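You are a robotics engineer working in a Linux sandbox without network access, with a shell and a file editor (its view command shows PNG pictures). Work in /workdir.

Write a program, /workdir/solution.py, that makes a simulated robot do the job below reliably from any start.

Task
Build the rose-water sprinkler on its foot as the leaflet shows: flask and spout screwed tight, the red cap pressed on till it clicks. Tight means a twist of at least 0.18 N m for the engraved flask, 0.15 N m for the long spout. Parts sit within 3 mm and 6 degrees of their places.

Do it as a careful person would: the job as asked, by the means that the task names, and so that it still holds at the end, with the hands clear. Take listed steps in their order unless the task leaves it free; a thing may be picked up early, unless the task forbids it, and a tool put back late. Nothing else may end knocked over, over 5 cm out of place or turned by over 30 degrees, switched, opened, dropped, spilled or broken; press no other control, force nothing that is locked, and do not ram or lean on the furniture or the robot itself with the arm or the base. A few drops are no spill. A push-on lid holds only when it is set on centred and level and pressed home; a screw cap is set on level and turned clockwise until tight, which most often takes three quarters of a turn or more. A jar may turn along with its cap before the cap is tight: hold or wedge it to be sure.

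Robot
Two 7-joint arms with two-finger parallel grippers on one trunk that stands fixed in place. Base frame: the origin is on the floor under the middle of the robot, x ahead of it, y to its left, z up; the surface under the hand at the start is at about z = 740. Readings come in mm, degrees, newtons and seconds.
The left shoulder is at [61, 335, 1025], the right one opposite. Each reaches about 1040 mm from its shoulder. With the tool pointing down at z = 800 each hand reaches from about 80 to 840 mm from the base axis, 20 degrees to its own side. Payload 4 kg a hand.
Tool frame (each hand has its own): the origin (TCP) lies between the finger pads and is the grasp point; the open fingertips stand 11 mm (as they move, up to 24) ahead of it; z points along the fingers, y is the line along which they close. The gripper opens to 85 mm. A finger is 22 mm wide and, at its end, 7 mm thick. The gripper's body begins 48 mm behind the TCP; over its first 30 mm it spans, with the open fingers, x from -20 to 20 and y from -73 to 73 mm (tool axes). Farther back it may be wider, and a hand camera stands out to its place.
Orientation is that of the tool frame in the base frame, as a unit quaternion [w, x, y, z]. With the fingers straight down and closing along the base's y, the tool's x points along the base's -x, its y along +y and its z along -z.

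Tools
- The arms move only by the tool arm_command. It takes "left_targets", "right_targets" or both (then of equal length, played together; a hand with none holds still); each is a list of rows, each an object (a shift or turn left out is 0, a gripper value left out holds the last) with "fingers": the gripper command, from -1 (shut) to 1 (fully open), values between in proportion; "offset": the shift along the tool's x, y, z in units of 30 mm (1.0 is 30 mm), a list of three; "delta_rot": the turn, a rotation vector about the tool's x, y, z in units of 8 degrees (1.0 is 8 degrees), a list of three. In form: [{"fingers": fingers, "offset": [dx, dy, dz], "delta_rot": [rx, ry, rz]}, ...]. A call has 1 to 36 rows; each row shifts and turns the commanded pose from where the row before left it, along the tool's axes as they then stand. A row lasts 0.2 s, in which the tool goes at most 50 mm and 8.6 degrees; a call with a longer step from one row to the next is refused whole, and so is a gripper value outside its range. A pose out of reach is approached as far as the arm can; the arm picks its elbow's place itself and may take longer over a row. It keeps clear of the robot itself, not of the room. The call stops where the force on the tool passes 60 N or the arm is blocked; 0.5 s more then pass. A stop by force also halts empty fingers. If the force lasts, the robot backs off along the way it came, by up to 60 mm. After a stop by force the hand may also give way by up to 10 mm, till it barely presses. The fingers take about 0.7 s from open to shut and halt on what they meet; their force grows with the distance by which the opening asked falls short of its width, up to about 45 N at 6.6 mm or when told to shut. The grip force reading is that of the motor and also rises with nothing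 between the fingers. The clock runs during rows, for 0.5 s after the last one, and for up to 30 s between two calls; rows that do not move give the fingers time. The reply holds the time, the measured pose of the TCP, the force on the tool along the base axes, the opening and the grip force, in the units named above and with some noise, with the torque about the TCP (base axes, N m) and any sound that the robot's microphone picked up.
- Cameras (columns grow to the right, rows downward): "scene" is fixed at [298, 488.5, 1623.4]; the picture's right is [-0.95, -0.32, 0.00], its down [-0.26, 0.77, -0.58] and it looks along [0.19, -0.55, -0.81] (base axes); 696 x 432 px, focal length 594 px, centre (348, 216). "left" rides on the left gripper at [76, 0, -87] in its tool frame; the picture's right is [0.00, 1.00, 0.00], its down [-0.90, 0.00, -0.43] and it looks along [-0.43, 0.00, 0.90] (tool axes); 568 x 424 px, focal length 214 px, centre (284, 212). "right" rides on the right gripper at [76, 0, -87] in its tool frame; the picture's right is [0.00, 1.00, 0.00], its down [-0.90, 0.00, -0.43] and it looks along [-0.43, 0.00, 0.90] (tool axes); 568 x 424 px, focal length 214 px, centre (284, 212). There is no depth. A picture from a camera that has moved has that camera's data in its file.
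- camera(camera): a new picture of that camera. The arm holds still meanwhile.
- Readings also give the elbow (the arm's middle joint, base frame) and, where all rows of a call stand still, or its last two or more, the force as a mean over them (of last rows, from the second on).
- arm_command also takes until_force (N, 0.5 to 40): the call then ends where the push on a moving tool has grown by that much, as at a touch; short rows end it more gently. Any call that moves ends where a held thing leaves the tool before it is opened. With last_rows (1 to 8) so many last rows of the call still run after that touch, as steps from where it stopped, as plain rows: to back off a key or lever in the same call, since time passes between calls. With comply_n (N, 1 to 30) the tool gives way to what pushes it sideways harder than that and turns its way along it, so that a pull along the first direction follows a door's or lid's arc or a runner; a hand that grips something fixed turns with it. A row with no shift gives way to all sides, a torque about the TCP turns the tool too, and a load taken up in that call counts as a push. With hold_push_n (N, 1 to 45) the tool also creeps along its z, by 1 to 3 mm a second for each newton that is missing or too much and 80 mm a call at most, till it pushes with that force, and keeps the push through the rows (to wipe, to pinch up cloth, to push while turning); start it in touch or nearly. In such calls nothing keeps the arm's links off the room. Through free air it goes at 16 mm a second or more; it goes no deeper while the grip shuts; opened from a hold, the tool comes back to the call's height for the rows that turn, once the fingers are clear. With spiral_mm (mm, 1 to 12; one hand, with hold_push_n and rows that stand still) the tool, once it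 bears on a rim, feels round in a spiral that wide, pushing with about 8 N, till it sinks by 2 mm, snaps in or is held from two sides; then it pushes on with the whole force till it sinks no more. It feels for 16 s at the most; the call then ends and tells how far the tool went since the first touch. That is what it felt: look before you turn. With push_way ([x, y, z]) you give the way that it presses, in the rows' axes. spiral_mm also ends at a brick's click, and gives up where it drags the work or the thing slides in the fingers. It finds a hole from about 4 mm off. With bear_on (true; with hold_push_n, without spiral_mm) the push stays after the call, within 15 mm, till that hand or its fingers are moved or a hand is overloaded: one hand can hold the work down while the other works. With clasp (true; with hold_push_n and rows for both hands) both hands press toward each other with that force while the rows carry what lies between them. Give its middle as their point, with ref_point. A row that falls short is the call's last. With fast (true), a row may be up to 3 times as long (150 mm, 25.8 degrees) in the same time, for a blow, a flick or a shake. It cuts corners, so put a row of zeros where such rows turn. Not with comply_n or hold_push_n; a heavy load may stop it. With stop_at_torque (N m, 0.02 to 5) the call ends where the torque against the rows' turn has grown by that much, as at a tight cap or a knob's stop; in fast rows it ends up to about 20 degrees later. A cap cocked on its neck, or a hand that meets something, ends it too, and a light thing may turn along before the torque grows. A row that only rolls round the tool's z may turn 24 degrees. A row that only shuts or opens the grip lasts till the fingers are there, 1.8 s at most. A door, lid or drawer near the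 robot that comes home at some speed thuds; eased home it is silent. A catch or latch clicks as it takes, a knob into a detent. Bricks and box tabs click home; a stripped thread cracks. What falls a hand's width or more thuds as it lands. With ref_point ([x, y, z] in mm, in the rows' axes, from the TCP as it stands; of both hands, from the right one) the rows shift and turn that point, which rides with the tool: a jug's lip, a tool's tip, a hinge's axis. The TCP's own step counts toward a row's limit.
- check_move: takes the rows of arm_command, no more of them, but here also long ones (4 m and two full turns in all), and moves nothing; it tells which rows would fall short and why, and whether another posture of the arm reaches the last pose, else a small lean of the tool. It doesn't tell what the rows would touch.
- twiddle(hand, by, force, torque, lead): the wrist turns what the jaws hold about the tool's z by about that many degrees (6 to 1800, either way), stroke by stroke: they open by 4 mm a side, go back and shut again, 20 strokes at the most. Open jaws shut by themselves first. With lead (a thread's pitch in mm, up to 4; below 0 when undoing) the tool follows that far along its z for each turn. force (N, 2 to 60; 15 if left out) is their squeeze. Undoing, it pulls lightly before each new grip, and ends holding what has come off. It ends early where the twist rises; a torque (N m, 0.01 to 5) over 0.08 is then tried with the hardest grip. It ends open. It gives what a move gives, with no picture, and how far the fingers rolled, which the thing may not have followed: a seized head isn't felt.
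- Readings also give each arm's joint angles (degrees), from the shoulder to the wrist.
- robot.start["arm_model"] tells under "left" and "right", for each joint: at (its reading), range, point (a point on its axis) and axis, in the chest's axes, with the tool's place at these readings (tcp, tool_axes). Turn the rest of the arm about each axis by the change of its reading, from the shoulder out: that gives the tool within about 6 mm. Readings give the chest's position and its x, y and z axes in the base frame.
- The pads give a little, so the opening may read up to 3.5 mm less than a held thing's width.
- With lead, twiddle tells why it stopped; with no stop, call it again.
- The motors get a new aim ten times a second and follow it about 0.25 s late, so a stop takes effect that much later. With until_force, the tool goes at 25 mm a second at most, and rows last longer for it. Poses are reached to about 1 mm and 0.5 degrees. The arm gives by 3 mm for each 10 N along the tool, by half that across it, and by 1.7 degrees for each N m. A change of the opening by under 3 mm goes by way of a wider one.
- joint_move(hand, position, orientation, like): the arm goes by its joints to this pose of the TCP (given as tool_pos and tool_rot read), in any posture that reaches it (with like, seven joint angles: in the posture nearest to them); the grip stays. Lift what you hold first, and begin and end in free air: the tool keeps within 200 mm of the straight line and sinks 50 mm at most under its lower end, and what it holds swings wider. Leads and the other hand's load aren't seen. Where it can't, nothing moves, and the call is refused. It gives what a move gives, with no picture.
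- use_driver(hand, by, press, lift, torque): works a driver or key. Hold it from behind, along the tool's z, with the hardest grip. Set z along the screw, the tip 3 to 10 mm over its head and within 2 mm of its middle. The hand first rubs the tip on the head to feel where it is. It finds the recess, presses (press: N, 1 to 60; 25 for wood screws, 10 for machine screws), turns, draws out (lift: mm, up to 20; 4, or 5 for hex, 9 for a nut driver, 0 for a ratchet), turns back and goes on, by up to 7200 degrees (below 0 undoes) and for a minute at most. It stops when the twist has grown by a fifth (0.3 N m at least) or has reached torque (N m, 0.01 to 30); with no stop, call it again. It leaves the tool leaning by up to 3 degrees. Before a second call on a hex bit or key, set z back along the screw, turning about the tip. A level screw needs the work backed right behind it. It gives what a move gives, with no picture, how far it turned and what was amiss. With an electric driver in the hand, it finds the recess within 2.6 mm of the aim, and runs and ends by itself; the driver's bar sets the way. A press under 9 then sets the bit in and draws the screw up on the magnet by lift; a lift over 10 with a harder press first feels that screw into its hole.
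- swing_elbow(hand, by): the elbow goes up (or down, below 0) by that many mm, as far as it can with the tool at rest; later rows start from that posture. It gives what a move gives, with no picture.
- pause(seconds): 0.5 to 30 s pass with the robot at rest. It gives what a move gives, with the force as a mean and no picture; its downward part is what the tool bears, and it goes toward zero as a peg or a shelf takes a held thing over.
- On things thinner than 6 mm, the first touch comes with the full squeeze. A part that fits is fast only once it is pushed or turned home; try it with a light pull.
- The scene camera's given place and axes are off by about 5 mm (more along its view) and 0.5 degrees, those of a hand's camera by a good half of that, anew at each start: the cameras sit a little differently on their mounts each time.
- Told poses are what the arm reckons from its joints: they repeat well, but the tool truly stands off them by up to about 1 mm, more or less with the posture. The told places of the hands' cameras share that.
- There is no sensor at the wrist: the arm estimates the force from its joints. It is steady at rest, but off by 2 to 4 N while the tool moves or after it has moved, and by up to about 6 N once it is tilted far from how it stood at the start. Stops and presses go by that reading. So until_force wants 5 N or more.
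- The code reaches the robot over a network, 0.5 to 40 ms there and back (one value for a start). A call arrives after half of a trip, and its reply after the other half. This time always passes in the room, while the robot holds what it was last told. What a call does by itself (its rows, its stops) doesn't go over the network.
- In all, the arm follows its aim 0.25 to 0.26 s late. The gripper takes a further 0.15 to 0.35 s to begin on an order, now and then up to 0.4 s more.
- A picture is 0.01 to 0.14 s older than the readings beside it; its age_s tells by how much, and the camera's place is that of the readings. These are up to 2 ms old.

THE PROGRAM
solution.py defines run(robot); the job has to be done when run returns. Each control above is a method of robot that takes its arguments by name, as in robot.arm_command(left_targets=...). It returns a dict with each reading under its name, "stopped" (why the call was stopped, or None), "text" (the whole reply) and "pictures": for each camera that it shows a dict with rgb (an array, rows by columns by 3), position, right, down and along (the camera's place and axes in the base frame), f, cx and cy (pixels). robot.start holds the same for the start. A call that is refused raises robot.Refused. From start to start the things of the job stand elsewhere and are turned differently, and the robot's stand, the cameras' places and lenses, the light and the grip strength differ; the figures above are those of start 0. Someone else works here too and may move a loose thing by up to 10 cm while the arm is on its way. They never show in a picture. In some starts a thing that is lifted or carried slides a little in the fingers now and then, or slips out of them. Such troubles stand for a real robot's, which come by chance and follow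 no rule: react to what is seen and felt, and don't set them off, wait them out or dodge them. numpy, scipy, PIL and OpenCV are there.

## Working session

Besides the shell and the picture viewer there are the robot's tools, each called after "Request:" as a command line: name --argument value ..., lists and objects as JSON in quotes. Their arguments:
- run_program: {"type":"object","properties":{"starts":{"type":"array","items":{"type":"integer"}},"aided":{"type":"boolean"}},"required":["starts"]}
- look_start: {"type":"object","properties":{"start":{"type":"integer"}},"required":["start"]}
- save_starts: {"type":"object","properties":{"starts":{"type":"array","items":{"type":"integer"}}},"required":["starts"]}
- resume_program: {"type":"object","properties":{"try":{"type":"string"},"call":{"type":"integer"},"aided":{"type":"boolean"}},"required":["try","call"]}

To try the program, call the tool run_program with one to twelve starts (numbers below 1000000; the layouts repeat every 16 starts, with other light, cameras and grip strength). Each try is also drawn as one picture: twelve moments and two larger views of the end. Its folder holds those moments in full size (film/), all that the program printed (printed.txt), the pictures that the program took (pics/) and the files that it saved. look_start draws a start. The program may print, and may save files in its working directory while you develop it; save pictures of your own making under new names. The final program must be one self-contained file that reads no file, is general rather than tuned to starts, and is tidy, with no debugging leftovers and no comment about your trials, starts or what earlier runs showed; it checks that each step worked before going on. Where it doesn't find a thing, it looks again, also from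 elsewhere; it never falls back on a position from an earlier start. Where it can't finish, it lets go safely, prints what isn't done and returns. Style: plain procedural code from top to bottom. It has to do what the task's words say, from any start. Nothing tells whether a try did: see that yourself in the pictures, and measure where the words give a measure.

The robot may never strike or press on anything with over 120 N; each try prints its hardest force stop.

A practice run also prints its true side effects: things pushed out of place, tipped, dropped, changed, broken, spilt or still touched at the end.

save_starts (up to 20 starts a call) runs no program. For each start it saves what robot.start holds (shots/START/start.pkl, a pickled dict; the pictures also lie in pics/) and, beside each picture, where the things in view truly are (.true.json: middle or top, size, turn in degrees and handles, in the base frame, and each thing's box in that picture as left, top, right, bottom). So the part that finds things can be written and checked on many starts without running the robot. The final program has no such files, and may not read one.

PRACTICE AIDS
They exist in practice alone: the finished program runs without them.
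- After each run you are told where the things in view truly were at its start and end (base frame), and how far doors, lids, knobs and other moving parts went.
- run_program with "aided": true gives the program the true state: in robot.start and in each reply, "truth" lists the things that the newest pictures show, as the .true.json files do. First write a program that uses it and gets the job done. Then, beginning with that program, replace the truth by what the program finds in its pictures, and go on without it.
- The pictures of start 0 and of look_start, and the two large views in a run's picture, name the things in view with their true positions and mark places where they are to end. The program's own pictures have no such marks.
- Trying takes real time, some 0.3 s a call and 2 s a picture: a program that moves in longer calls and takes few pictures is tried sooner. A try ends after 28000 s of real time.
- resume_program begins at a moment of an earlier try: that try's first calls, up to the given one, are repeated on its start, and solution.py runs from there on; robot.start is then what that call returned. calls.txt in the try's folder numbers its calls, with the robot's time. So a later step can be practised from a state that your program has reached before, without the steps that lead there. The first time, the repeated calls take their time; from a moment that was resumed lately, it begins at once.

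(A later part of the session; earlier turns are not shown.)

```bash
cd /workdir && sed -n 1,420p solution.py
```

```text
"""Builds the rose-water sprinkler: cup, flask, ring, spout and cap go onto the foot in turn.

Lengths are in mm, angles in degrees, places in the base frame unless said otherwise.
"""
from itertools import product
from types import SimpleNamespace

import cv2
import numpy as np
from scipy.optimize import least_squares
from scipy.spatial.transform import Rotation

HANDS = ("left", "right")
UP = np.array([0.0, 0.0, 1.0])
DOWN = np.diag([-1.0, 1.0, -1.0])
TABLE_Z = 740.0
BOARD_Z = TABLE_Z + 12.0
BOARD_HALF = np.array([120.0, 270.0])
RED_HALF = BOARD_HALF - 4.0
SOCKET_RADIUS = 50.8
SOCKET_HEIGHT = 10.0
PEG_PLACES = ((50, -150), (34, 125))
CUP_FLUTES = 16
THREAD_PITCH = 1.5
THREAD_TURN = 1080
TRIES_ASIDE = np.array([(0, 0), (1.6, 0), (-1.6, 0), (0, 1.6), (0, -1.6), (0, 0),
                        (2.2, 2.2), (-2.2, -2.2), (2.2, -2.2), (-2.2, 2.2), (3.4, 0), (-3.4, 0)])
SURVEY_STATIONS = ([(-60, 170, 240, 0), (120, 170, 240, 180)], [(-100, 330, 240, 60), (60, 40, 280, 120)],
                   [(-120, 60, 280, 180), (100, 330, 240, 0)])


def new_part(name, rows, skews=(), **facts):
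    """A round part. Its rows give the height, radius and colour of its profile, from its base up.

    core: the height of its middle; marks: the colours to find it by; leans: how it can lie;
    waist, width, bite: where it is gripped, how wide it is there, how far the fingertips reach past that;
    skews: how far askew it can be gripped as it lies; steady: the lean from which it still settles upright;
    stud, seat: the heights over the board of the stud that it goes onto and of its base once it is home;
    proud: how far above its seat it stays when it is only set on; torque: the twist up to which it is twiddled.
    """
    profile = np.array([(0, 0)] + [row[:2] for row in rows], float)
    return SimpleNamespace(name=name, profile=profile, colours=np.array([row[2] for row in rows]),
                           height=profile[:, 0].max(), radius=profile[:, 1].max(), skews=skews, **facts)


PEG = new_part("peg", [(0, 4.5, "bare"), (15, 4.5, "bare")])
FOOT = new_part("foot", [(0, 33, "brass"), (10, 33, "brass"), (34, 10, "brass"), (34, 4.6, "brass"), (55, 4.6, "brass")],
                seat=0, proud=0)
CUP = new_part("fluted cup",
               [(0, 5.7, "hole"), (0, 13, "brass"), (6, 21, "flutes"), (12, 21.5, "flutes"), (12, 5.7, "brass"), (12, 0, "hole")],
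               core=10, marks=("brass",), leans=(), waist=10.5, width=44.5, bite=9, steady=45, stud=55, seat=34, proud=0)
FLASK = new_part("engraved flask",
                 [(0, 12.4, "dark"), (3.6, 18, "dark"), (10.6, 24.1, "dark"), (18.5, 27.8, "scales"), (27, 29, "scales"),
                  (35, 28.7, "scales"), (43, 26.6, "scales"), (49.4, 23.2, "scales"), (57.7, 16, "dark"), (62, 7.5, "dark"),
                  (62, 4.6, "dark"), (81, 4.3, "brass"), (81, 0, "brass")],
                 core=29, marks=("scales", "dark"), leans=(90, 115), waist=29, width=57, bite=9, steady=10, stud=55, seat=46,
                 proud=4, torque=0.3, skews=(-40, -20, 20, 40))
RING = new_part("blue ring",
                [(0, 5.7, "hole"), (0, 13.7, "blue"), (2, 15, "blue"), (10, 15, "blue"), (12, 13.7, "blue"), (12, 5.7, "blue"), (12, 0, "hole")],
                core=7, marks=("blue",), leans=(80,), waist=8, width=29.6, bite=6.5, steady=40, stud=127, seat=106, proud=0)
SPOUT = new_part("long spout",
                 [(0, 10.6, "amber"), (4, 11.8, "amber"), (20, 12.7, "amber"), (25.5, 8.3, "amber"), (59, 6.3, "amber"),
                  (63.5, 7.4, "amber"), (67, 5.8, "amber"), (95.6, 5.4, "amber"), (98.4, 7.9, "amber"), (100, 7.7, "amber"),
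                  (100, 3.8, "amber"), (107, 3.8, "amber"), (108, 3, "amber"), (108, 0, "amber")],
                 core=14, marks=("amber",), leans=(93,), waist=63.5, width=14.7, bite=14, steady=4, stud=127, seat=118,
                 proud=4.5, torque=0.12)
CAP = new_part("red cap",
               [(0, 4, "black"), (0, 8.5, "red"), (3.6, 12, "red"), (14, 12, "red"), (20.4, 9.6, "red"), (23.4, 6.7, "brass"), (24, 0, "brass")],
               core=12, marks=("red", "brass"), leans=(90, 120, 180), waist=11, width=24.5, bite=8, steady=15, stud=226, seat=218,
               proud=1, skews=(-45, 45, 90))
PARTS = (CUP, FLASK, RING, SPOUT, CAP)

# ---------------------------------------------------------------- geometry and kinematics

def turn(axis, degrees):
    """Rotation matrices about an axis, for one angle or an array of them."""
    return Rotation.from_rotvec(np.radians(np.multiply.outer(degrees, np.asarray(axis, float)))).as_matrix()


def unit(v):
    return v / np.maximum(np.linalg.norm(v, axis=-1, keepdims=True), 1e-9)


def angle_between(a, b):
    return np.degrees(np.arccos(np.clip(np.sum(a * b, axis=-1), -1, 1)))


def tool_axes(yaw, pitch=0.0):
    """The tool pointing down, leaned about its closing line by pitch and turned about the vertical by yaw."""
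    return turn(UP, yaw) @ turn([0, 1, 0], pitch) @ DOWN


def read_arm(start, hand):
    """Link lengths and joint ranges of one arm."""
    model = start["arm_model"][hand]
    points = start["chest position"] + np.array(model["point"] + [model["tcp"]]) @ np.array(start["chest axes"])
    shoulder = np.array([points[0][0], points[0][1], points[1][2]])
    lengths = np.linalg.norm(np.diff(points[[1, 3, 5, 7]], axis=0), axis=1)
    return SimpleNamespace(shoulder=shoulder, upper=lengths[0], fore=lengths[1], hand=lengths[2],
                           side=np.sign(shoulder[1]), range=np.array(model["range"]))


def forward(arm, joints):
    """Tool places and axes for rows of joint angles."""
    spin, bend = [0, 0, arm.side], [0, 1, 0]
    upper = turn(spin, -joints[:, 0]) @ turn(bend, joints[:, 1]) @ turn(spin, joints[:, 2])
    fore = upper @ turn(bend, joints[:, 3])
    axes = fore @ turn(spin, joints[:, 4]) @ turn(bend, joints[:, 5]) @ turn(spin, joints[:, 6] + 180)
    return arm.shoulder + arm.upper * upper[..., 2] + arm.fore * fore[..., 2] + arm.hand * axes[..., 2], axes


def spin_bend_spin(m, sign):
    """Angles about z, y and z that make up the rotations m; sign is that of the bend."""
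    return np.degrees([np.arctan2(sign * m[:, 1, 2], sign * m[:, 0, 2]), sign * np.arccos(np.clip(m[:, 2, 2], -1, 1)),
                       np.arctan2(sign * m[:, 2, 1], -sign * m[:, 2, 0])])


def postures(arm, places, axes, near=None):
    """The most comfortable joint angles for each tool pose, and their cost (infinite if out of reach)."""
    line = places - arm.hand * axes[..., 2] - arm.shoulder
    span = np.linalg.norm(line, axis=1, keepdims=True)
    along = line / span
    above = unit(UP - along * along[:, 2:])
    outward = arm.side * np.cross(above, along)
    cosine = np.clip((arm.upper ** 2 + span ** 2 - arm.fore ** 2) / (2 * arm.upper * span), -1, 0.9999)
    best, least = np.zeros((len(places), 7)), np.full(len(places), np.inf)
    for swivel in (-30, -15, 0, 15, 30, 45, 60):
        lift = np.cos(np.radians(swivel)) * above + np.sin(np.radians(swivel)) * outward
        upper = cosine * along + np.sqrt(1 - cosine ** 2) * lift
        fore = unit(line - arm.upper * upper)
        hinge = unit(np.cross(upper, fore))
        shoulder = spin_bend_spin(np.stack([np.cross(hinge, upper), hinge, upper], -1), 1)
        wrist_turn = np.stack([np.cross(hinge, fore), hinge, fore], 1) @ axes @ turn(UP, 180.0)
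        for sign in (1, -1):
            wrist = spin_bend_spin(wrist_turn, sign)
            joints = np.stack([-arm.side * shoulder[0], shoulder[1], arm.side * shoulder[2], angle_between(upper, fore),
                               arm.side * wrist[0], wrist[1], arm.side * wrist[2]], 1)
            room = np.minimum(joints - arm.range[:, 0], arm.range[:, 1] - joints)
            cost = abs(swivel - 15) / 40 + (np.clip(1 - room / 35, 0, 1) ** 2).sum(1) * 3
            cost += (joints[:, [0, 2, 4]] ** 2).sum(1) / 120 ** 2 + np.clip(1 - abs(joints[:, [1, 5]]) / 25, 0, 1).sum(1)
            if near is not None:
                cost += np.linalg.norm(joints - near, axis=1) / 80
            cost[(room.min(1) < 7) | (joints[:, 3] < 18)] = np.inf
            better = cost < least
            best[better], least[better] = joints[better], cost[better]
    return best, least


# ---------------------------------------------------------------- keeping clear of things

MAP_CORNER = np.array([100.0, -800.0])
MAP_CELL = 2.0
MAP_SHAPE = (500, 800)
MARGINS = (2, 4, 8, 12, 18, 26)


def tip_reach(width):
    """How far the fingertips stand ahead of the TCP; they swing on links 57 mm long."""
    return 24.3 - 57.15 * (1 - np.sqrt(1 - (width / 114.3 - 0.103) ** 2))


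def box_points(x, y, z, step=9.0):
    """Points over the faces of a box, given its three ranges."""
    ticks = [np.linspace(a, b, max(2, int(np.ceil(abs(b - a) / step)) + 1)) for a, b in (x, y, z)]
    grid = np.stack(np.meshgrid(*ticks, indexing="ij"), -1)
    on_face = np.ones(grid.shape[:3], bool)
    on_face[1:-1, 1:-1, 1:-1] = False
    return grid[on_face]


def hand_points(opening, closed_to=None):
    """Points over the hand in the tool frame, each with the height it is to keep above what is under it."""
    closed_to = opening if closed_to is None else closed_to
    tip, half = tip_reach(closed_to), opening / 2
    finger = np.vstack([box_points((-11, 11), (closed_to / 2, half + 7), (tip, tip - 5)),
                        box_points((-11, 11), (half, half + 13), (tip - 6, tip - 38))])
    links = np.vstack([box_points((-18, 18), (half, half + 30), (tip - 42, -50)),
                       box_points((-20, 20), (0, 58 + 0.18 * opening), (-50, -95))])
    around = np.radians(np.arange(0, 360, 15))
    wrist = [[r * np.cos(a), r * np.sin(a), -z] for z in range(98, 360, 14) for a in around
             for r in [40 if z < 240 else 50]]
    body = np.vstack([links, links * [1, -1, 1], wrist,
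                      box_points((66, 99), (-17, 17), (-82, -118)), box_points((40, 66), (-8, 8), (-104, -130)),
                      box_points((-62, -28), (-20, 20), (-82, -121)), box_points((40, 85), (-48, 48), (-143, -172), 13)])
    fingers = np.vstack([finger, finger * [1, -1, 1]])
    return np.vstack([np.c_[fingers, np.full(len(fingers), 0.8)], np.c_[body, np.full(len(body), 6.0)]])


def map_places():
    """The x and y of every cell of the height map."""
    return MAP_CORNER + MAP_CELL * np.moveaxis(np.indices(MAP_SHAPE), 0, -1)


def disc(radius):
    size = int(2 * radius / MAP_CELL) | 1
    return cv2.getStructuringElement(cv2.MORPH_ELLIPSE, (size, size))


def widened(heights):
    """The height map, widened sideways by each of the margins."""
    return [cv2.dilate(heights.astype(np.float32), disc(margin)) for margin in MARGINS]


def clearance(maps, points, places, axes):
    """For each tool pose, the widest margin that the points keep from all things (0 if none)."""
    result = np.zeros(len(places))
    for first in range(0, len(places), 200):
        batch = slice(first, first + 200)
        world = places[batch, None] + points[:, :3] @ axes[batch].transpose(0, 2, 1)
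        cells = np.clip(np.rint((world[..., :2] - MAP_CORNER) / MAP_CELL).astype(int), 0, np.array(MAP_SHAPE) - 1)
        lowest = world[..., 2] - points[:, 3]
        for margin, heights in zip(MARGINS, maps):
            result[batch][(lowest >= heights[cells[..., 0], cells[..., 1]]).all(1)] = margin
    return result


# ---------------------------------------------------------------- moving

def tool_pose(job, hand):
    w, x, y, z = job.now[hand + "_tool_rot"]
    return np.array(job.now[hand + "_tool_pos"], float), Rotation.from_quat([x, y, z, w]).as_matrix()


def send(job, hand, rows, **options):
    """Plays rows on one arm. True if nothing stopped them."""
    job.aim[hand] = None
    for first in range(0, len(rows), 36):
        try:
            job.now = job.robot.arm_command(**{hand + "_targets": rows[first:first + 36]}, **options)
        except job.robot.Refused:
            return False
        job.clicked |= any(line.startswith("heard") and ("snap" in line or "click" in line) for line in job.now["text"].splitlines())
        if job.now["stopped"]:
            return False
    return True


def follow(job, hand, poses, step, **options):
    """Moves the tool straight from pose to pose, by at most step in a row. True if it got to the last."""
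    place0, axes0 = job.aim[hand] or tool_pose(job, hand)
    rows = []
    for place, axes in poses:
        swing = Rotation.from_matrix(axes0.T @ axes).as_rotvec(degrees=True)
        count = int(max(np.linalg.norm(place - place0) / step, np.linalg.norm(swing) / 7)) + 1
        rows += [{"offset": list((place - place0) @ axes0 @ turn(swing, i / count) / count / 30),
                  "delta_rot": list(swing / count / 8)} for i in range(count)]
        place0, axes0 = place, axes
    if not send(job, hand, rows, **options):
        return False
    reached, turned = tool_pose(job, hand)
    if np.linalg.norm(reached - place0) < 4 and abs(turned - axes0).max() < 0.05:
        job.aim[hand] = (np.array(place0, float), axes0)
    return job.aim[hand] is not None


def move(job, hand, place, axes=None, step=30.0, **options):
    return follow(job, hand, [(place, tool_pose(job, hand)[1] if axes is None else axes)], step, **options)


def set_fingers(job, hand, opening):
    """Sets the opening (0 shuts with full force) and returns the width that the fingers came to."""
    aim = job.aim[hand]
    send(job, hand, [{"fingers": float(np.clip(opening / 42.5 - 1, -1, 1))}])
    job.aim[hand] = aim
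    return job.now[hand + "_width"]


def raised(arm, place, axes, level):
    """The place lifted to a level, and drawn toward the shoulder where the arm would not reach it."""
    place = np.array([place[0], place[1], max(place[2], level)])
    wrist = place - arm.hand * axes[:, 2] - arm.shoulder
    most = np.sqrt(max((arm.upper + arm.fore - 14) ** 2 - wrist[2] ** 2, 0))
    place[:2] -= unit(wrist[:2]) * max(np.linalg.norm(wrist[:2]) - most, 0)
    return place


def travel(job, hand, place, axes, maps, points):
    """Takes the tool to a pose in free air, lifting it over what stands between. True if it got there."""
    arm = job.arms[hand]
    place0, axes0 = tool_pose(job, hand)
    joints0 = np.array(job.now[hand + "_joint angles"])
    joints = postures(arm, place[None], axes[None], joints0)[0][0]
    share = np.linspace(0, 1, 25)[:, None]
    for level in np.arange(min(place0[2], place[2]), 1130, 25):
        leave = raised(arm, place0, axes0, level) if level > place0[2] + 1 else place0
        arrive = raised(arm, place, axes, level) if level > place[2] + 1 else place
        (first, last), costs = postures(arm, np.array([leave, arrive]), np.array([axes0, axes]), np.array([joints0, joints]))
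        if leave is place0 or not np.isfinite(costs[0]):
            first = joints0
        if not np.isfinite(costs[1]):
            continue
        places, turns = forward(arm, first + share * (last - first))
        places += (1 - share) * (leave - places[0]) + share * (arrive - places[-1])
        if clearance(maps, points + [0, 0, 0, 12], places, turns).min() < 18:
            continue
        if leave is not place0 and not move(job, hand, leave):
            if job.now["stopped"]:
                return False
            continue
        x, y, z, w = Rotation.from_matrix(axes).as_quat()
        try:
            job.now = job.robot.joint_move(hand=hand, position=arrive.tolist(), orientation=[w, x, y, z], like=last.tolist())
        except job.robot.Refused:
            return False
        job.aim[hand] = None if job.now["stopped"] else (arrive, axes)
        return not job.now["stopped"] and (arrive is place or move(job, hand, place, axes))
    return False


def low_way(job, hand, place, axes, maps, points):
    """The lowest clear way to a pose that the arm can follow without changing its posture: its cost and its poses."""
    arm, joints0, place0 = job.arms[hand], np.array(job.now[hand + "_joint angles"]), tool_pose(job, hand)[0]
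    share, steps = np.linspace(0, 1, 21)[:, None], np.arange(21)
    joints = joints0 + share * (postures(arm, place[None], axes[None], joints0)[0][0] - joints0)
    turns = np.concatenate([forward(arm, joints[:-1])[1], [axes]])
    best = np.inf, []
    for bulge in (0, 50, -50, 100, -100):
        places = place0 + share * (place - place0) + bulge * np.sin(np.pi * share) * unit(np.cross(UP, place - place0))
        places[1:-1, 2] = min(place0[2], place[2])
        blocked = steps
        while len(blocked):
            blocked = blocked[clearance(maps, points + [0, 0, 0, 10], places[blocked], turns[blocked]) < 12]
            places[blocked, 2] += 8
        places[:, 2] = (places[:, 2] - 20 * np.maximum(abs(steps - steps[:, None]) - 1, 0)).max(1)
        found, costs = postures(arm, places, turns, joints)
        cost = (places[:, 2].mean() - min(place0[2], place[2])) / 15 + abs(bulge) / 100
        if cost < best[0] and np.isfinite(costs[1:]).all() and abs(found - joints)[1:].max() < 70:
            best = cost, [*zip(places, turns), (place, axes)]
    return best


# ---------------------------------------------------------------- pictures

# A tone is a pixel's log(red / green), log(green / blue) and log brightness.
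GAMMA = 2.2
TO_TONES = np.array([[1, 0, 1 / 3], [-1, 1, 1 / 3], [0, -1, 1 / 3]], np.float32) / GAMMA
WOOD_TONE = np.array([0.23, 0.38, 4.9], np.float32)
EDGE_WEIGHTS = np.diag([1.0, 1.0, 0.5])


def light_of(picture, gains=1.0):
    """The picture in linear light, slightly smoothed."""
    return cv2.GaussianBlur((picture["rgb"].astype(np.float32) * np.float32(gains) + 6) ** GAMMA, (0, 0), 0.7)


def white_balance(picture):
    """Gains for red, green and blue that give the table's wood its usual tone."""
    tones = np.log(light_of(picture)).reshape(-1, 3) @ TO_TONES
    red, yellow, light = tones.T
    wood = tones[(red > 0.1) & (red < 0.42) & (yellow > np.maximum(red, 0.2)) & (yellow < 0.8) & (light > 4)]
    if len(wood) < 2000:
        return np.ones(3)
    return np.exp((WOOD_TONE - np.median(wood, axis=0)) @ np.linalg.inv(TO_TONES) / GAMMA)


def ramp(values, none, full):
    return np.clip((values - none) / (full - none), 0, 1)


def colour_maps(tones):
    """How well each pixel suits each colour of the parts, and the bare table or board."""
    red, yellow, light = np.moveaxis(tones, -1, 0)
    ground = cv2.morphologyEx(light, cv2.MORPH_OPEN, np.ones((5, 5)))
    lines = cv2.GaussianBlur(light - ground, (0, 0), 2.5)
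    grey = ramp(red, 0.5, 0.38) * ramp(yellow, 0.65, 0.5) * ramp(red + yellow, -0.3, -0.1)
    dark = grey * np.maximum(ramp(ground, 4.1, 3.7), ramp(red + yellow, 0.55, 0.4) * ramp(ground, 5.0, 4.7))
    scales = grey * ramp(ground, 5.1, 4.7) * ramp(lines, 0.06, 0.16)
    amber = ramp(yellow, 0.52, 0.7)
    brass = np.maximum(amber * ramp(red, 0.75, 0.5), ramp(light, 5.3, 5.45))
    wood = ramp(abs(red - 0.26), 0.16, 0.11) * ramp(abs(yellow - 0.4), 0.19, 0.14) * (1 - scales) * (1 - dark)
    return {"amber": amber, "brass": brass, "flutes": brass, "red": ramp(red, 0.7, 0.85) * ramp(red - yellow, 0, 0.3),
            "blue": ramp(red + yellow, 0, -0.4), "dark": dark * ramp(lines, 0.35, 0.15), "hole": ramp(light, 4.9, 4.2),
            "black": ramp(light, 3.9, 3.4), "scales": scales, "bare": np.maximum(wood, board_red(tones) * (red < 0.8))}


def board_red(tones):
    red, yellow = tones[..., 0], tones[..., 1]
    return (red - yellow > 0.1) & (red > 0.25) & (tones[..., 2] > 3.2)


def camera_pose(view, mount=None):
    """The camera's place and axes, corrected by the shift and turn with which it sits on its mount."""
    mount = view.camera.mount if mount is None else mount
    return view.place + view.axes @ mount[:3], view.axes @ Rotation.from_rotvec(mount[3:], degrees=True).as_matrix()


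def project(view, points, mount=None):
    place, axes = camera_pose(view, mount)
    local = (points - place) @ axes
    return view.centre + view.focal * local[..., :2] / np.maximum(local[..., 2:], 1.0)


def sample(image, pixels):
    """The image's values at a table of pixel places; zero outside it."""
    pixels = np.clip(np.atleast_2d(pixels), -9, 9999).astype(np.float32)
    values = cv2.remap(image, pixels.reshape(-1, *pixels.shape[-2:]), None, cv2.INTER_LINEAR)
    return values.reshape(pixels.shape[:-1] + image.shape[2:])


def laid_flat(view, image, heights):
    """An image of the view as it lies on the height map's cells at those heights."""
    return sample(image.astype(np.float32), project(view, np.dstack([map_places(), np.zeros(MAP_SHAPE) + heights])))


def new_view(job, hand, picture):
    """A hand camera's picture with its tones and a mask of what the hand does not hide."""
    view = SimpleNamespace(camera=job.cameras[hand], place=np.array(picture["position"], float), focal=picture["f"],
                           axes=np.array([picture["right"], picture["down"], picture["along"]], float).T,
                           centre=np.array([picture["cx"], picture["cy"]]) - 0.5)
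    view.light = light_of(picture, view.camera.gains)
    view.tones = np.log(view.light) @ TO_TONES
    view.colours = colour_maps(view.tones)
    view.open = np.zeros(view.tones.shape[:2], np.float32)
    view.open[2:-2, 2:-2] = 1
    place, axes = tool_pose(job, hand)
    half = job.now[hand + "_width"] / 2
    tip = tip_reach(2 * half)
    boxes = [[(-12, 12), (half, half + 9), (tip + 1, tip - 38)], [(-18, 18), (half - 4, half + 30), (tip - 40, -62)],
             [(-20, 20), (0, 75), (-48, -95)]]
    for box in boxes:
```

```bash
cd /workdir && sed -n 420,900p solution.py
```

```text
    for box in boxes:
        for side in (1, -1):
            pixels = project(view, place + box_points(*box, 200) * [1, side, 1] @ axes.T)
            cv2.fillConvexPoly(view.open, cv2.convexHull(np.rint(pixels).astype(np.int32)), 0)
    return view


def find_edges(view, points, tangents, reach, weights, inlaid=None):
    """Seeks the strongest change of tone across a model's outline, near each of its points.

    Returns the edges' pixels, the outline's normals there and the edges' strengths. With one row of
    weights only a rise of that mix of tones toward the outline's right counts. At inlaid points the
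    edge is the first bright line from the left.
    """
    pixels = project(view, points)
    along = unit(project(view, points + 0.1 * tangents) - pixels)
    normals = along[:, ::-1] * [-1, 1]
    offsets = np.arange(-reach - 1.5, reach + 1.6, 0.5)
    lines = pixels[:, None] + offsets[:, None] * normals[:, None]
    light = sum(sample(view.light, lines + shift * along[:, None]) for shift in (-1, 0, 1)) + 1
    if inlaid is not None:
        light[inlaid] = np.maximum.accumulate(light[inlaid], axis=1)
    change = (light[:, 4:] - light[:, :-4]) / light.mean(1, keepdims=True) @ TO_TONES @ np.transpose(weights)
    change = np.maximum(change[..., 0], 0) if len(weights) == 1 else np.linalg.norm(change, axis=-1)
    free = sample(view.open, lines) > 0.99
    peaks = (change[:, 1:-1] >= change[:, :-2]) & (change[:, 1:-1] > change[:, 2:]) & free[:, :-6] & free[:, 6:]
    merit = peaks * np.sqrt(change[:, 1:-1]) * np.exp(-0.5 * (offsets[3:-3] / reach) ** 2)
    rows, best = np.arange(len(pixels)), merit.argmax(1)
    before, peak, after = (change[rows, best + k] for k in range(3))
    shift = offsets[best + 3] + np.clip(0.25 * (after - before) / np.maximum(2 * peak - before - after, 1e-6), -0.5, 0.5)
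    return pixels + shift[:, None] * normals, normals, peak * (merit[rows, best] > 0) * free[:, len(offsets) // 2]


# ---------------------------------------------------------------- the board and the cameras' mounts

def search_board(views):
    """The pose of the red board with the socket in it, roughly; None if the views do not show it."""
    votes = sum(laid_flat(view, view.open * (2.0 * board_red(view.tones) - 1), BOARD_Z) for view in views)
    offsets = MAP_CELL * (np.moveaxis(np.indices((321, 341)), 0, -1) - [160, 170])
    best, board = 0.6, None
    for yaw in range(-24, 25, 2):
        inner, outer, socket = ((abs(offsets @ turn(UP, yaw)[:2, :2]) <= half).all(-1).astype(np.float32)
                                for half in (RED_HALF, RED_HALF + 40, 42))
        match, redness = (cv2.filter2D(np.clip(votes, -1, 1), -1, pattern, borderType=cv2.BORDER_CONSTANT)
                          for pattern in ((2 * inner - outer - 4 * socket) / inner.sum(), socket))
        cell = np.unravel_index(match.argmax(), MAP_SHAPE)
        if match[cell] > best and redness[cell] < 0:
            best, board = match[cell], np.append(map_places()[cell], [0, 0, yaw])
    return board


def board_frame(board):
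    """The middle of the board's top and its axes; a board's pose is its x, y and rotation vector."""
    return np.array([board[0], board[1], BOARD_Z]), Rotation.from_rotvec(board[2:], degrees=True).as_matrix()


def board_outline(eye):
    """Points and tangents along which the red of the board ends as seen from the eye, all in the board's frame."""
    rim = np.array([[1, 1], [1, -1], [-1, -1], [-1, 1]]) * RED_HALF
    socket = turn(UP, np.arange(0, 360, 60))[:, :2, 0] * SOCKET_RADIUS
    points, tangents = [], []
    for corners, count in ((rim, 24), (socket, 10)):
        for a, b in zip(corners, np.roll(corners, -1, 0)):
            far_wall = corners is socket and (eye[:2] - a) @ (a + b) < 0
            points.append(np.c_[a + np.linspace(0.08, 0.92, count)[:, None] * (b - a), np.full(count, SOCKET_HEIGHT * far_wall)])
            tangents.append(np.tile(np.append(unit(b - a), 0), (count, 1)))
    return np.vstack(points), np.vstack(tangents)


def fit_board(views, board, reaches, calibrate=False):
    """Fits the board's pose to its edges in the views of one camera, and that camera's mount too if asked.

    Returns the pose and how many of the edge points agree with it, for each view.
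    """
    camera, start, tilt = views[0].camera, board, 0.5 if calibrate else 0.02
    for reach in reaches:
        middle, axes = board_frame(board)
        found = []
        for view in views:
            points, tangents = board_outline((camera_pose(view)[0] - middle) @ axes)
            pixels, normals, strength = find_edges(view, middle + points @ axes.T, tangents @ axes.T, reach, [[1, -1, 0]])
            keep = (strength > 0.1) & board_red(sample(view.tones, pixels + 3 * normals))
            trust = np.where(np.linalg.norm(points, axis=1) < 60, 1.0, 0.5)
            found.append((view, points[keep], pixels[keep], (normals * trust[:, None])[keep]))

        def misses(values):
            middle, axes = board_frame(values[:5])
            mount = values[5:] if calibrate else camera.mount
            errors = [np.sum((project(view, middle + points @ axes.T, mount) - pixels) * normals, 1)
                      for view, points, pixels, normals in found]
            return np.concatenate(errors + [(values[:5] - start) / [50, 50, tilt, tilt, 20], mount / [10, 10, 10, 1, 1, 1]])

        fit = least_squares(misses, np.append(board, camera.mount if calibrate else []), loss="cauchy", f_scale=reach / 8)
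        board = fit.x[:5]
        if calibrate:
            camera.mount = fit.x[5:]
    return board, np.sum(abs(fit.fun[:-11]) < 0.5) / len(views)


# ---------------------------------------------------------------- finding the parts

def frame_about(axis, toward):
    """Rows x, y, z of a frame whose z is the axis and whose x leans toward the given direction."""
    side = unit(np.cross(axis, toward) + [1e-6, 2e-6, 0])
    return np.array([np.cross(side, axis), side, axis])


def radius_at(part, heights):
    side = part.profile[np.argmax(part.profile[:, 0] > 0) - 1:]
    return np.interp(heights, side[:, 0], side[:, 1], left=0, right=0)


def part_points(part, step=9.0):
    """Points over a part's surface, in its own frame."""
    lengths = np.append(0, np.cumsum(np.linalg.norm(np.diff(part.profile, axis=0), axis=1)))
    along = np.union1d(lengths, np.arange(0, lengths[-1], step))
    heights, radii = (np.interp(along, lengths, column)[:, None, None] for column in part.profile.T)
    return (radii * turn(UP, np.arange(0, 360, 15))[:, :, 0] + heights * UP).reshape(-1, 3)


def unhidden(part, points, eye):
    """Which points of a part, in its own frame, the part does not hide from the eye."""
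    steps = points[:, None] + np.geomspace(2, 90, 24)[:, None] * unit(eye - points)[:, None]
    return (np.linalg.norm(steps[..., :2], axis=-1) > radius_at(part, steps[..., 2]) - 0.3).all(1)


def seen_shape(part, pose, view):
    """What shows of a part: its outline and colour borders as points and tangents, and its faces.

    The faces come as points, the areas that they stand for in the picture, and their colours.
    """
    eye = camera_pose(view)[0] - pose.place
    frame = frame_about(pose.axis, eye)
    eye = frame @ eye
    z, r = part.profile.T
    dz, dr = np.diff(z), np.diff(r)
    angles = np.arange(0, 360, 10)
    outward = turn(UP, angles)[:, :, 0]
    facing = dz[:, None] * (outward @ eye - r[:-1, None]) - (dr * (eye[2] - z[:-1]))[:, None]
    front = facing > 0
    vague, scales = np.isin(part.colours, ("flutes", "scales")), part.colours == "scales"
    border = (part.colours[1:] != part.colours[:-1])[:, None] & front[1:] & front[:-1]
    ridge = ((dz[1:] * dr[:-1] > dr[1:] * dz[:-1]) & ~(vague[1:] & vague[:-1]))[:, None] & (front[1:] != front[:-1])
    k, j = np.nonzero((border | ridge) & (np.arange(36) % np.ceil(12 / r[1:-1, None]) == 0))
    points = [r[k + 1, None] * outward[j] + z[k + 1, None] * UP]
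    tangents = [np.cross(UP, outward[j]) * np.where(scales[k], 1, -1)[:, None]]
    inlaid = (scales[k] | scales[k + 1]) & border[k, j]
    for k in np.nonzero(front.any(1) & ~front.all(1) & ~vague)[0]:
        grazing = np.degrees(np.arccos(np.clip((r[k] + dr[k] * (eye[2] - z[k]) / dz[k]) / eye[0], -1, 1)))
        count = int(np.hypot(dz[k], dr[k]) / 2.5 + 0.6)
        for out in turn(UP, [grazing, -grazing])[:, :, 0]:
            along = dr[k] * out + dz[k] * UP
            points.append(r[k] * out + z[k] * UP + (np.arange(count)[:, None] + 0.5) / max(count, 1) * along)
            tangents.append(np.tile(unit(along), (count, 1)))
    points, tangents = np.vstack(points), np.vstack(tangents)
    inlaid, shown = np.pad(inlaid, (0, len(points) - len(inlaid))), unhidden(part, points, eye)
    k, j = np.nonzero(front)
    share = 0.2 + 0.3 * (j % 3)
    faces = (r[k] + share * dr[k])[:, None] * outward[j] + (z[k] + share * dz[k])[:, None] * UP
    areas = facing[k, j] * (r[k] + share * dr[k]) * unhidden(part, faces, eye)
    return SimpleNamespace(points=points[shown] @ frame, tangents=tangents[shown] @ frame, inlaid=inlaid[shown],
                           faces=faces @ frame, areas=areas, colours=part.colours[k])


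def fit_pose(part, pose, views, reaches, sway, rise):
    """Draws a part's pose onto the edges in the views.

    sway and rise are how far its axis may be expected to turn (or to swing and to tip) and its height to change.
    """
    first, middle = pose, part.core
    prior = np.diag(3 / np.array([50, 50, rise, *np.broadcast_to(sway, 2)]))
    for reach in reaches:
        across = frame_about(pose.axis, UP)[:2]
        rows, errors, counts = [], [], []
        for view in views:
            shape = seen_shape(part, pose, view)
            points = pose.place + shape.points
            edges, normals, strength = find_edges(view, points, shape.tangents, reach, EDGE_WEIGHTS, shape.inlaid)
            pixels, lever = project(view, points), shape.points - middle * pose.axis
            moves = list(np.eye(3)) + [np.cross(np.radians(a), lever) for a in across]
            slopes = np.stack([np.sum((project(view, points + 0.1 * m) - pixels) * normals, 1) * 10 for m in moves], 1)
            trust = ramp(strength, 0.04, 0.25)
            rows.append(np.c_[slopes, trust])
            errors.append(np.sum((edges - pixels) * normals, 1))
            counts.append(sample(view.open, pixels) > 0.99)
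        (slopes, trust), errors = np.hsplit(np.vstack(rows), [5]), np.concatenate(errors)
        drift = pose.place + middle * pose.axis - first.place - middle * first.axis
        wanted = -prior @ np.append(drift, np.degrees(across @ np.cross(first.axis, pose.axis)))
        step = np.zeros(5)
        for scale in (reach, reach / 2, reach / 4, reach / 4):
            weights = np.sqrt(trust[:, 0]) / (1 + ((errors - slopes @ step) / scale) ** 2)
            step = np.linalg.lstsq(np.vstack([slopes * weights[:, None], prior]), np.append(errors * weights, wanted), rcond=None)[0]
        axis = Rotation.from_rotvec(step[3:] @ across, degrees=True).apply(pose.axis)
        pose = SimpleNamespace(place=pose.place + step[:3] + middle * (pose.axis - axis), axis=axis)
    pose.support = np.sum(trust[:, 0] * np.exp(-(errors - slopes @ step) ** 2)) / max(np.concatenate(counts).sum(), 20)
    return pose


def outline_match(part, pose, view, way):
    """How well a part's outline lies on edges of its colours in the view, counting most what a shift along the way would move."""
    shape = seen_shape(part, pose, view)
    points = pose.place + shape.points
    edges, normals, strength = find_edges(view, points, shape.tangents, 2, EDGE_WEIGHTS, shape.inlaid)
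    pixels = project(view, points)
    coloured = np.max([sample(view.colours[name], pixels + side * normals) for name in part.marks for side in (-2.5, 2.5)], axis=0)
    weights = abs(np.sum((project(view, points + way) - pixels) * normals, 1)) + 1e-6
    return np.average(coloured * ramp(strength, 0.04, 0.25) * np.exp(-np.sum((edges - pixels) ** 2, 1) / 1.5), weights=weights)


def colour_match(part, pose, views):
    """How well the views show the part's colours where that pose puts them, from 0 to 1."""
    matched, total = 0.0, 0.0
    for view in views:
        shape = seen_shape(part, pose, view)
        pixels = project(view, pose.place + shape.faces)
        shares = shape.areas / shape.areas.sum() * sample(view.open, pixels)
        for colour in set(shape.colours):
            area = shares * (shape.colours == colour)
            weight = np.sqrt(area.sum())
            matched += area @ sample(view.colours[colour], pixels) / max(weight, 1e-6)
            total += weight
    return matched / max(total, 0.8)


def ground(job, places):
    """The height of the table, the board or its socket under places."""
    middle, axes = board_frame(job.board)
    local = (places[..., :2] - middle[:2]) @ axes[:2, :2]
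    socket = abs(local @ turn(UP, [30, 90, 150])[:, :2, 0].T).max(-1) < SOCKET_RADIUS * np.cos(np.pi / 6)
    return np.where((abs(local) < BOARD_HALF).all(-1), BOARD_Z + SOCKET_HEIGHT * socket, TABLE_Z)


def likely_places(job, part, views):
    """Where patches of the part's colours and size show with bare ground round them, the best first."""
    heights = ground(job, map_places()) + part.core
    layers = sum(laid_flat(view, np.dstack([np.max([view.colours[name] for name in part.marks], 0), view.colours[part.marks[0]],
                                            view.colours["bare"], view.open]) * view.open[..., None], heights) for view in views)
    inner, middle, outer = (cv2.filter2D(layers, -1, area / area.sum()) for area in map(disc, part.radius + np.array([0, 12, 45])))
    inner, middle, outer = (means / (means[..., 3:] + 0.2) for means in (inner, middle, outer))
    merit = (np.minimum(inner[..., 0], 4 * inner[..., 1]) - 0.4 * middle[..., 0]) * (outer[..., 2] + 0.3)
    offsets = map_places() - job.board[:2]
    merit /= 1 + np.linalg.norm(np.maximum(abs(offsets) - BOARD_HALF - 100, 0), axis=-1) / 100
    for place in [job.board] + job.ruled_out:
        merit[np.linalg.norm(map_places() - place[:2], axis=-1) < 36] = 0
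    places = []
    while merit.max() > 0.15 and len(places) < 4:
        cell = np.unravel_index(merit.argmax(), MAP_SHAPE)
        places.append(np.append(map_places()[cell], heights[cell]))
        merit[np.linalg.norm(map_places() - places[-1][:2], axis=-1) < part.radius + 12] = 0
    return places


def showing(views, point):
    """Those of the views that show a point, the nearest first."""
    views = [view for view in views if sample(view.open, project(view, point))[0] > 0.99]
    return sorted(views, key=lambda view: np.linalg.norm(view.place - point))


def judged(part, pose, views):
    pose.merit = colour_match(part, pose, views) * pose.support
    return pose


def core_of(part, pose):
    return pose.place + part.core * pose.axis


def rested(job, part, core):
    """How a part that is the right way up rests with its core over a place; a flat one may lean down a step."""
    if part.height > part.radius:
        return SimpleNamespace(place=np.append(core[:2], ground(job, core)), axis=UP)
    around = turn(UP, np.arange(0, 360, 5))[:, :, 0]
    downhill = -unit((ground(job, core + around * (part.radius + 4)) - ground(job, core)) @ around)
    frames = turn(np.cross(UP, downhill), np.arange(0, 56, 2))
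    points = (part_points(part, 1.0) - part.core * UP) @ frames.transpose(0, 2, 1)
    heights = (ground(job, core + points) - points[..., 2]).max(1)
    best = heights.argmin() if heights.min() < heights[0] - 0.8 else 0
    axis = frames[best, :, 2]
    return SimpleNamespace(place=np.append(core[:2], heights[best]) - part.core * axis, axis=axis)


def laid(job, part, pose):
    """A long part's fallen pose, tipped and lifted so that it rests on the ground at both ends."""
    middle = pose.place + part.height / 2 * pose.axis
    frames = turn(unit(np.cross(UP, pose.axis)), np.arange(70, 121))
    points = (part_points(part, 3.0) - part.height / 2 * UP) @ frames.transpose(0, 2, 1)
    heights = (ground(job, middle + points) - points[..., 2]).max(1)
    axis = frames[heights.argmin(), :, 2]
    return SimpleNamespace(place=np.append(middle[:2], heights.min()) - part.height / 2 * axis, axis=axis)


def fit_lying(job, part, pose, views):
    """Fits a long part as it lies on the ground; its edges alone tell little of its height and of its place lengthwise."""
    for _ in range(2):
        pose = fit_pose(part, laid(job, part, pose), views, (5, 3, 2), (15, 0.5), 0.5)
        shifted = [laid(job, part, SimpleNamespace(place=pose.place + shift * pose.axis, axis=pose.axis)) for shift in range(-18, 19)]
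        pose = max(shifted, key=lambda guess: colour_match(part, guess, views)
                   * sum(outline_match(part, guess, view, guess.axis) for view in views))
    return judged(part, fit_pose(part, pose, views, (2, 2), (15, 0.5), 0.5), views)


def shows_flutes(pose, views):
    """Whether the top face of the cup in that pose is ribbed, as only its underside is."""
    around = turn(pose.axis, np.arange(0, 360, 3.75)) @ frame_about(pose.axis, UP)[0]
    points = pose.place + (CUP.height - 1) * pose.axis + np.array([12, 14, 16])[:, None, None] * around
    waves = np.fft.rfft([sample(view.tones[..., 2], project(view, points)) for view in views]) / len(around)
    return np.linalg.norm(waves[..., CUP_FLUTES - 3:CUP_FLUTES + 4], axis=-1).mean() > 0.025


def locate(job, part, views):
    """The pose, standing or fallen, that best explains a loose part in the views; None if none does."""
    found = []
    for core in likely_places(job, part, views):
        near = showing(views, core)[:3]
        if not near:
            continue
        reaches = np.maximum(np.array([9, 7, 5, 3, 2, 1, 1]) * near[0].focal / np.linalg.norm(near[0].place - core), 2).round()
        standing = rested(job, part, core)
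        for some in (reaches[:3], reaches[2:]):
            fitted = fit_pose(part, standing, near, some, 0.5, 2)
            standing = rested(job, part, core_of(part, fitted))
        standing.merit = 1.15 * judged(part, fitted, near).merit
        standing.upturned = part is CUP and shows_flutes(standing, near)
        found.append(standing)
        for lean in part.leans:
            axes = turn(UP, np.arange(0, 360 if lean < 180 else 1, min(20, 700 / part.height))) @ turn([0, 1, 0], lean) @ UP
            guesses = sorted((SimpleNamespace(place=core - part.core * axis, axis=axis) for axis in axes),
                             key=lambda guess: -colour_match(part, guess, near))
            fallen = [judged(part, fit_pose(part, guess, near, reaches, 15, 4), near) for guess in guesses[:3]]
            found += [pose for pose in fallen if pose.axis[2] < 0.6]
    best = max(found, key=lambda pose: pose.merit, default=None)
    if best and part is SPOUT and best.axis[2] < 0.6:
        lying = fit_lying(job, part, best, showing(views, core_of(part, best))[:3] or views)
        best = lying if lying.merit > 0.6 * best.merit else best
    return best if best and best.merit > 0.18 else None


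# ---------------------------------------------------------------- what stands where

def stack_pose(job, height):
    """The pose of a part that stands over the foot, at that height above the board."""
    middle, axes = board_frame(job.board)
    return SimpleNamespace(place=middle + height * axes[:, 2], axis=axes[:, 2])


def part_heights(part, pose, step=3.0):
    """A height map of one part alone."""
    along = np.arange(0, part.height + 0.1, part.height / np.ceil(part.height / step))
    centres, radii = pose.place + along[:, None] * pose.axis, radius_at(part, along)
    tops = centres[:, 2] + radii * np.linalg.norm(pose.axis[:2])
    heights = np.zeros(MAP_SHAPE, np.float32)
    for i in np.argsort(tops):
        row, column = np.rint((centres[i, :2] - MAP_CORNER) / MAP_CELL).astype(int)
        cv2.circle(heights, (int(column), int(row)), int(radii[i] / MAP_CELL + 0.7), tops[i], -1)
    return heights


def clutter_heights(job, known):
    """Heights to allow for wherever the table has not been seen bare; beyond the board they rise like the leaflet."""
    ahead = map_places()[..., 0] - job.board[0]
    covered = (job.bare < 0.5) & (ground(job, map_places()) == TABLE_Z) & (ahead > -BOARD_HALF[0])
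    covered &= cv2.dilate(known, disc(10)) == 0
    covered = cv2.morphologyEx(covered.astype(np.uint8), cv2.MORPH_OPEN, disc(7))
    covered = cv2.erode(cv2.dilate(covered, disc(40)), disc(36))
    depth = MAP_CELL * np.cumsum(covered * (ahead > BOARD_HALF[0]), axis=0)
    return TABLE_Z + covered * np.minimum(65 + 1.8 * depth, 275)


def height_maps(job, without=None, stack=True):
    """Widened height maps of all that stands on the table, less one loose part. A part that is not loose may be on the stack."""
    middle, axes = board_frame(job.board)
    loose = {part.name: part_heights(part, job.loose[part.name]) for part in PARTS if part.name in job.loose}
    layers = [ground(job, map_places()), clutter_heights(job, sum(loose.values(), np.zeros(MAP_SHAPE)))]
    layers += [heights for name, heights in loose.items() if without is None or name != without.name]
    layers += [part_heights(PEG, SimpleNamespace(place=middle + axes[:, :2] @ place, axis=UP)) for place in PEG_PLACES]
    layers += [part_heights(part, stack_pose(job, part.seat + part.proud)) for part in job.stack if stack and part.name not in loose]
    return widened(np.max(layers, axis=0))


def pose_costs(job, hand, places, axes, maps, points, lift=0.0, loaded_at=None):
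    """How awkward each tool pose is, when reached from lift above; infinite if out of reach or not clear of things.

    loaded_at gives the joint angles from which a part is carried there; these are not to change much.
    """
    arm = job.arms[hand]
    joints, costs = postures(arm, places, axes, np.array(job.now[hand + "_joint angles"] if loaded_at is None else loaded_at))
    if loaded_at is not None:
        costs += np.sum(((joints - loaded_at) / [50, 50, 50, 70, 50, 70, 120]) ** 2, axis=1)
    if lift:
        costs += postures(arm, places + lift * UP, axes, joints)[1] / 2
    wrists = places - arm.hand * axes[..., 2]
    costs[(wrists[:, 1] * arm.side < -150) | (np.linalg.norm(wrists[:, :2], axis=1) < 260)] = np.inf
    possible = np.isfinite(costs)
    margins = clearance(maps, points, places[possible], axes[possible])
    costs[possible] += np.where(margins > 0, 24 / np.maximum(margins, 1), np.inf)
    return costs


# ---------------------------------------------------------------- looking

def take_view(job, hand):
    return new_view(job, hand, job.robot.camera(camera=hand)["pictures"][hand])


def note_bare(job, views):
    for view in views:
        job.bare = np.maximum(job.bare, laid_flat(view, view.colours["bare"] * view.open, ground(job, map_places())))


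def go_empty(job, hand, place, axes):
    return travel(job, hand, np.array(place, float), axes, height_maps(job), hand_points(85))


def park(job, hand):
    side = job.arms[hand].side
    place = np.array([330, side * 470, 1020])
    return np.linalg.norm(tool_pose(job, hand)[0] - place) < 20 or go_empty(job, hand, place, tool_axes(side * 60))


def work_with(job, hand):
    """Gets the other hand out of the way, and takes the board's pose as this hand's camera has it."""
    parked = park(job, other_hand(hand))
    job.board = job.cameras[hand].board
    return parked


def other_hand(hand):
    return HANDS[1 - HANDS.index(hand)]


def views_from(job, hand, stations):
    """Views from stations over the board: how far ahead of the foot, how far to the hand's side, how high, and the yaw."""
    side, views = job.arms[hand].side, []
    if job.now[hand + "_width"] < 80:
        set_fingers(job, hand, 85)
    for ahead, aside, height, yaw in stations:
        place = np.append(job.board[:2] + [ahead, side * aside], BOARD_Z + height)
        axes = tool_axes(side * yaw)
        if go_empty(job, hand, raised(job.arms[hand], place, axes, 0), axes):
            views.append(take_view(job, hand))
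            note_bare(job, views[-1:])
    return views


def note_parts(job, views, parts):
    """Notes where the views show those loose parts; a faint sight does not replace a better one."""
    for part in parts:
        pose = locate(job, part, views) if views else None
        if pose and (part.name not in job.loose or pose.merit > min(job.loose[part.name].merit, 0.45)):
            job.loose[part.name] = pose


def find_board(job):
    """Finds the board roughly, in the start's pictures or else from other places."""
    views = []
    for hand in HANDS:
        picture = job.robot.start["pictures"][hand]
        job.cameras[hand] = SimpleNamespace(mount=np.zeros(6), gains=white_balance(picture))
        views.append(new_view(job, hand, picture))
    job.board = search_board(views)
    for ahead, aside in ((420, 150), (320, 260), (520, 200)):
        if job.board is not None:
            break
        for hand in HANDS:
            move(job, hand, np.array([ahead, job.arms[hand].side * aside, 1080.0]))
            views.append(take_view(job, hand))
        job.board = search_board(views[-4:])
    if job.board is None:
        return False
    note_bare(job, views)
    for camera in job.cameras.values():
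        camera.board = job.board
    return True


def survey(job, hand):
    """Looks over the hand's side of the table, and learns from the socket how its camera sits."""
    if not work_with(job, hand):
        return False
    wide = views_from(job, hand, SURVEY_STATIONS[0])
    for extra in (0, 40, 80):
```

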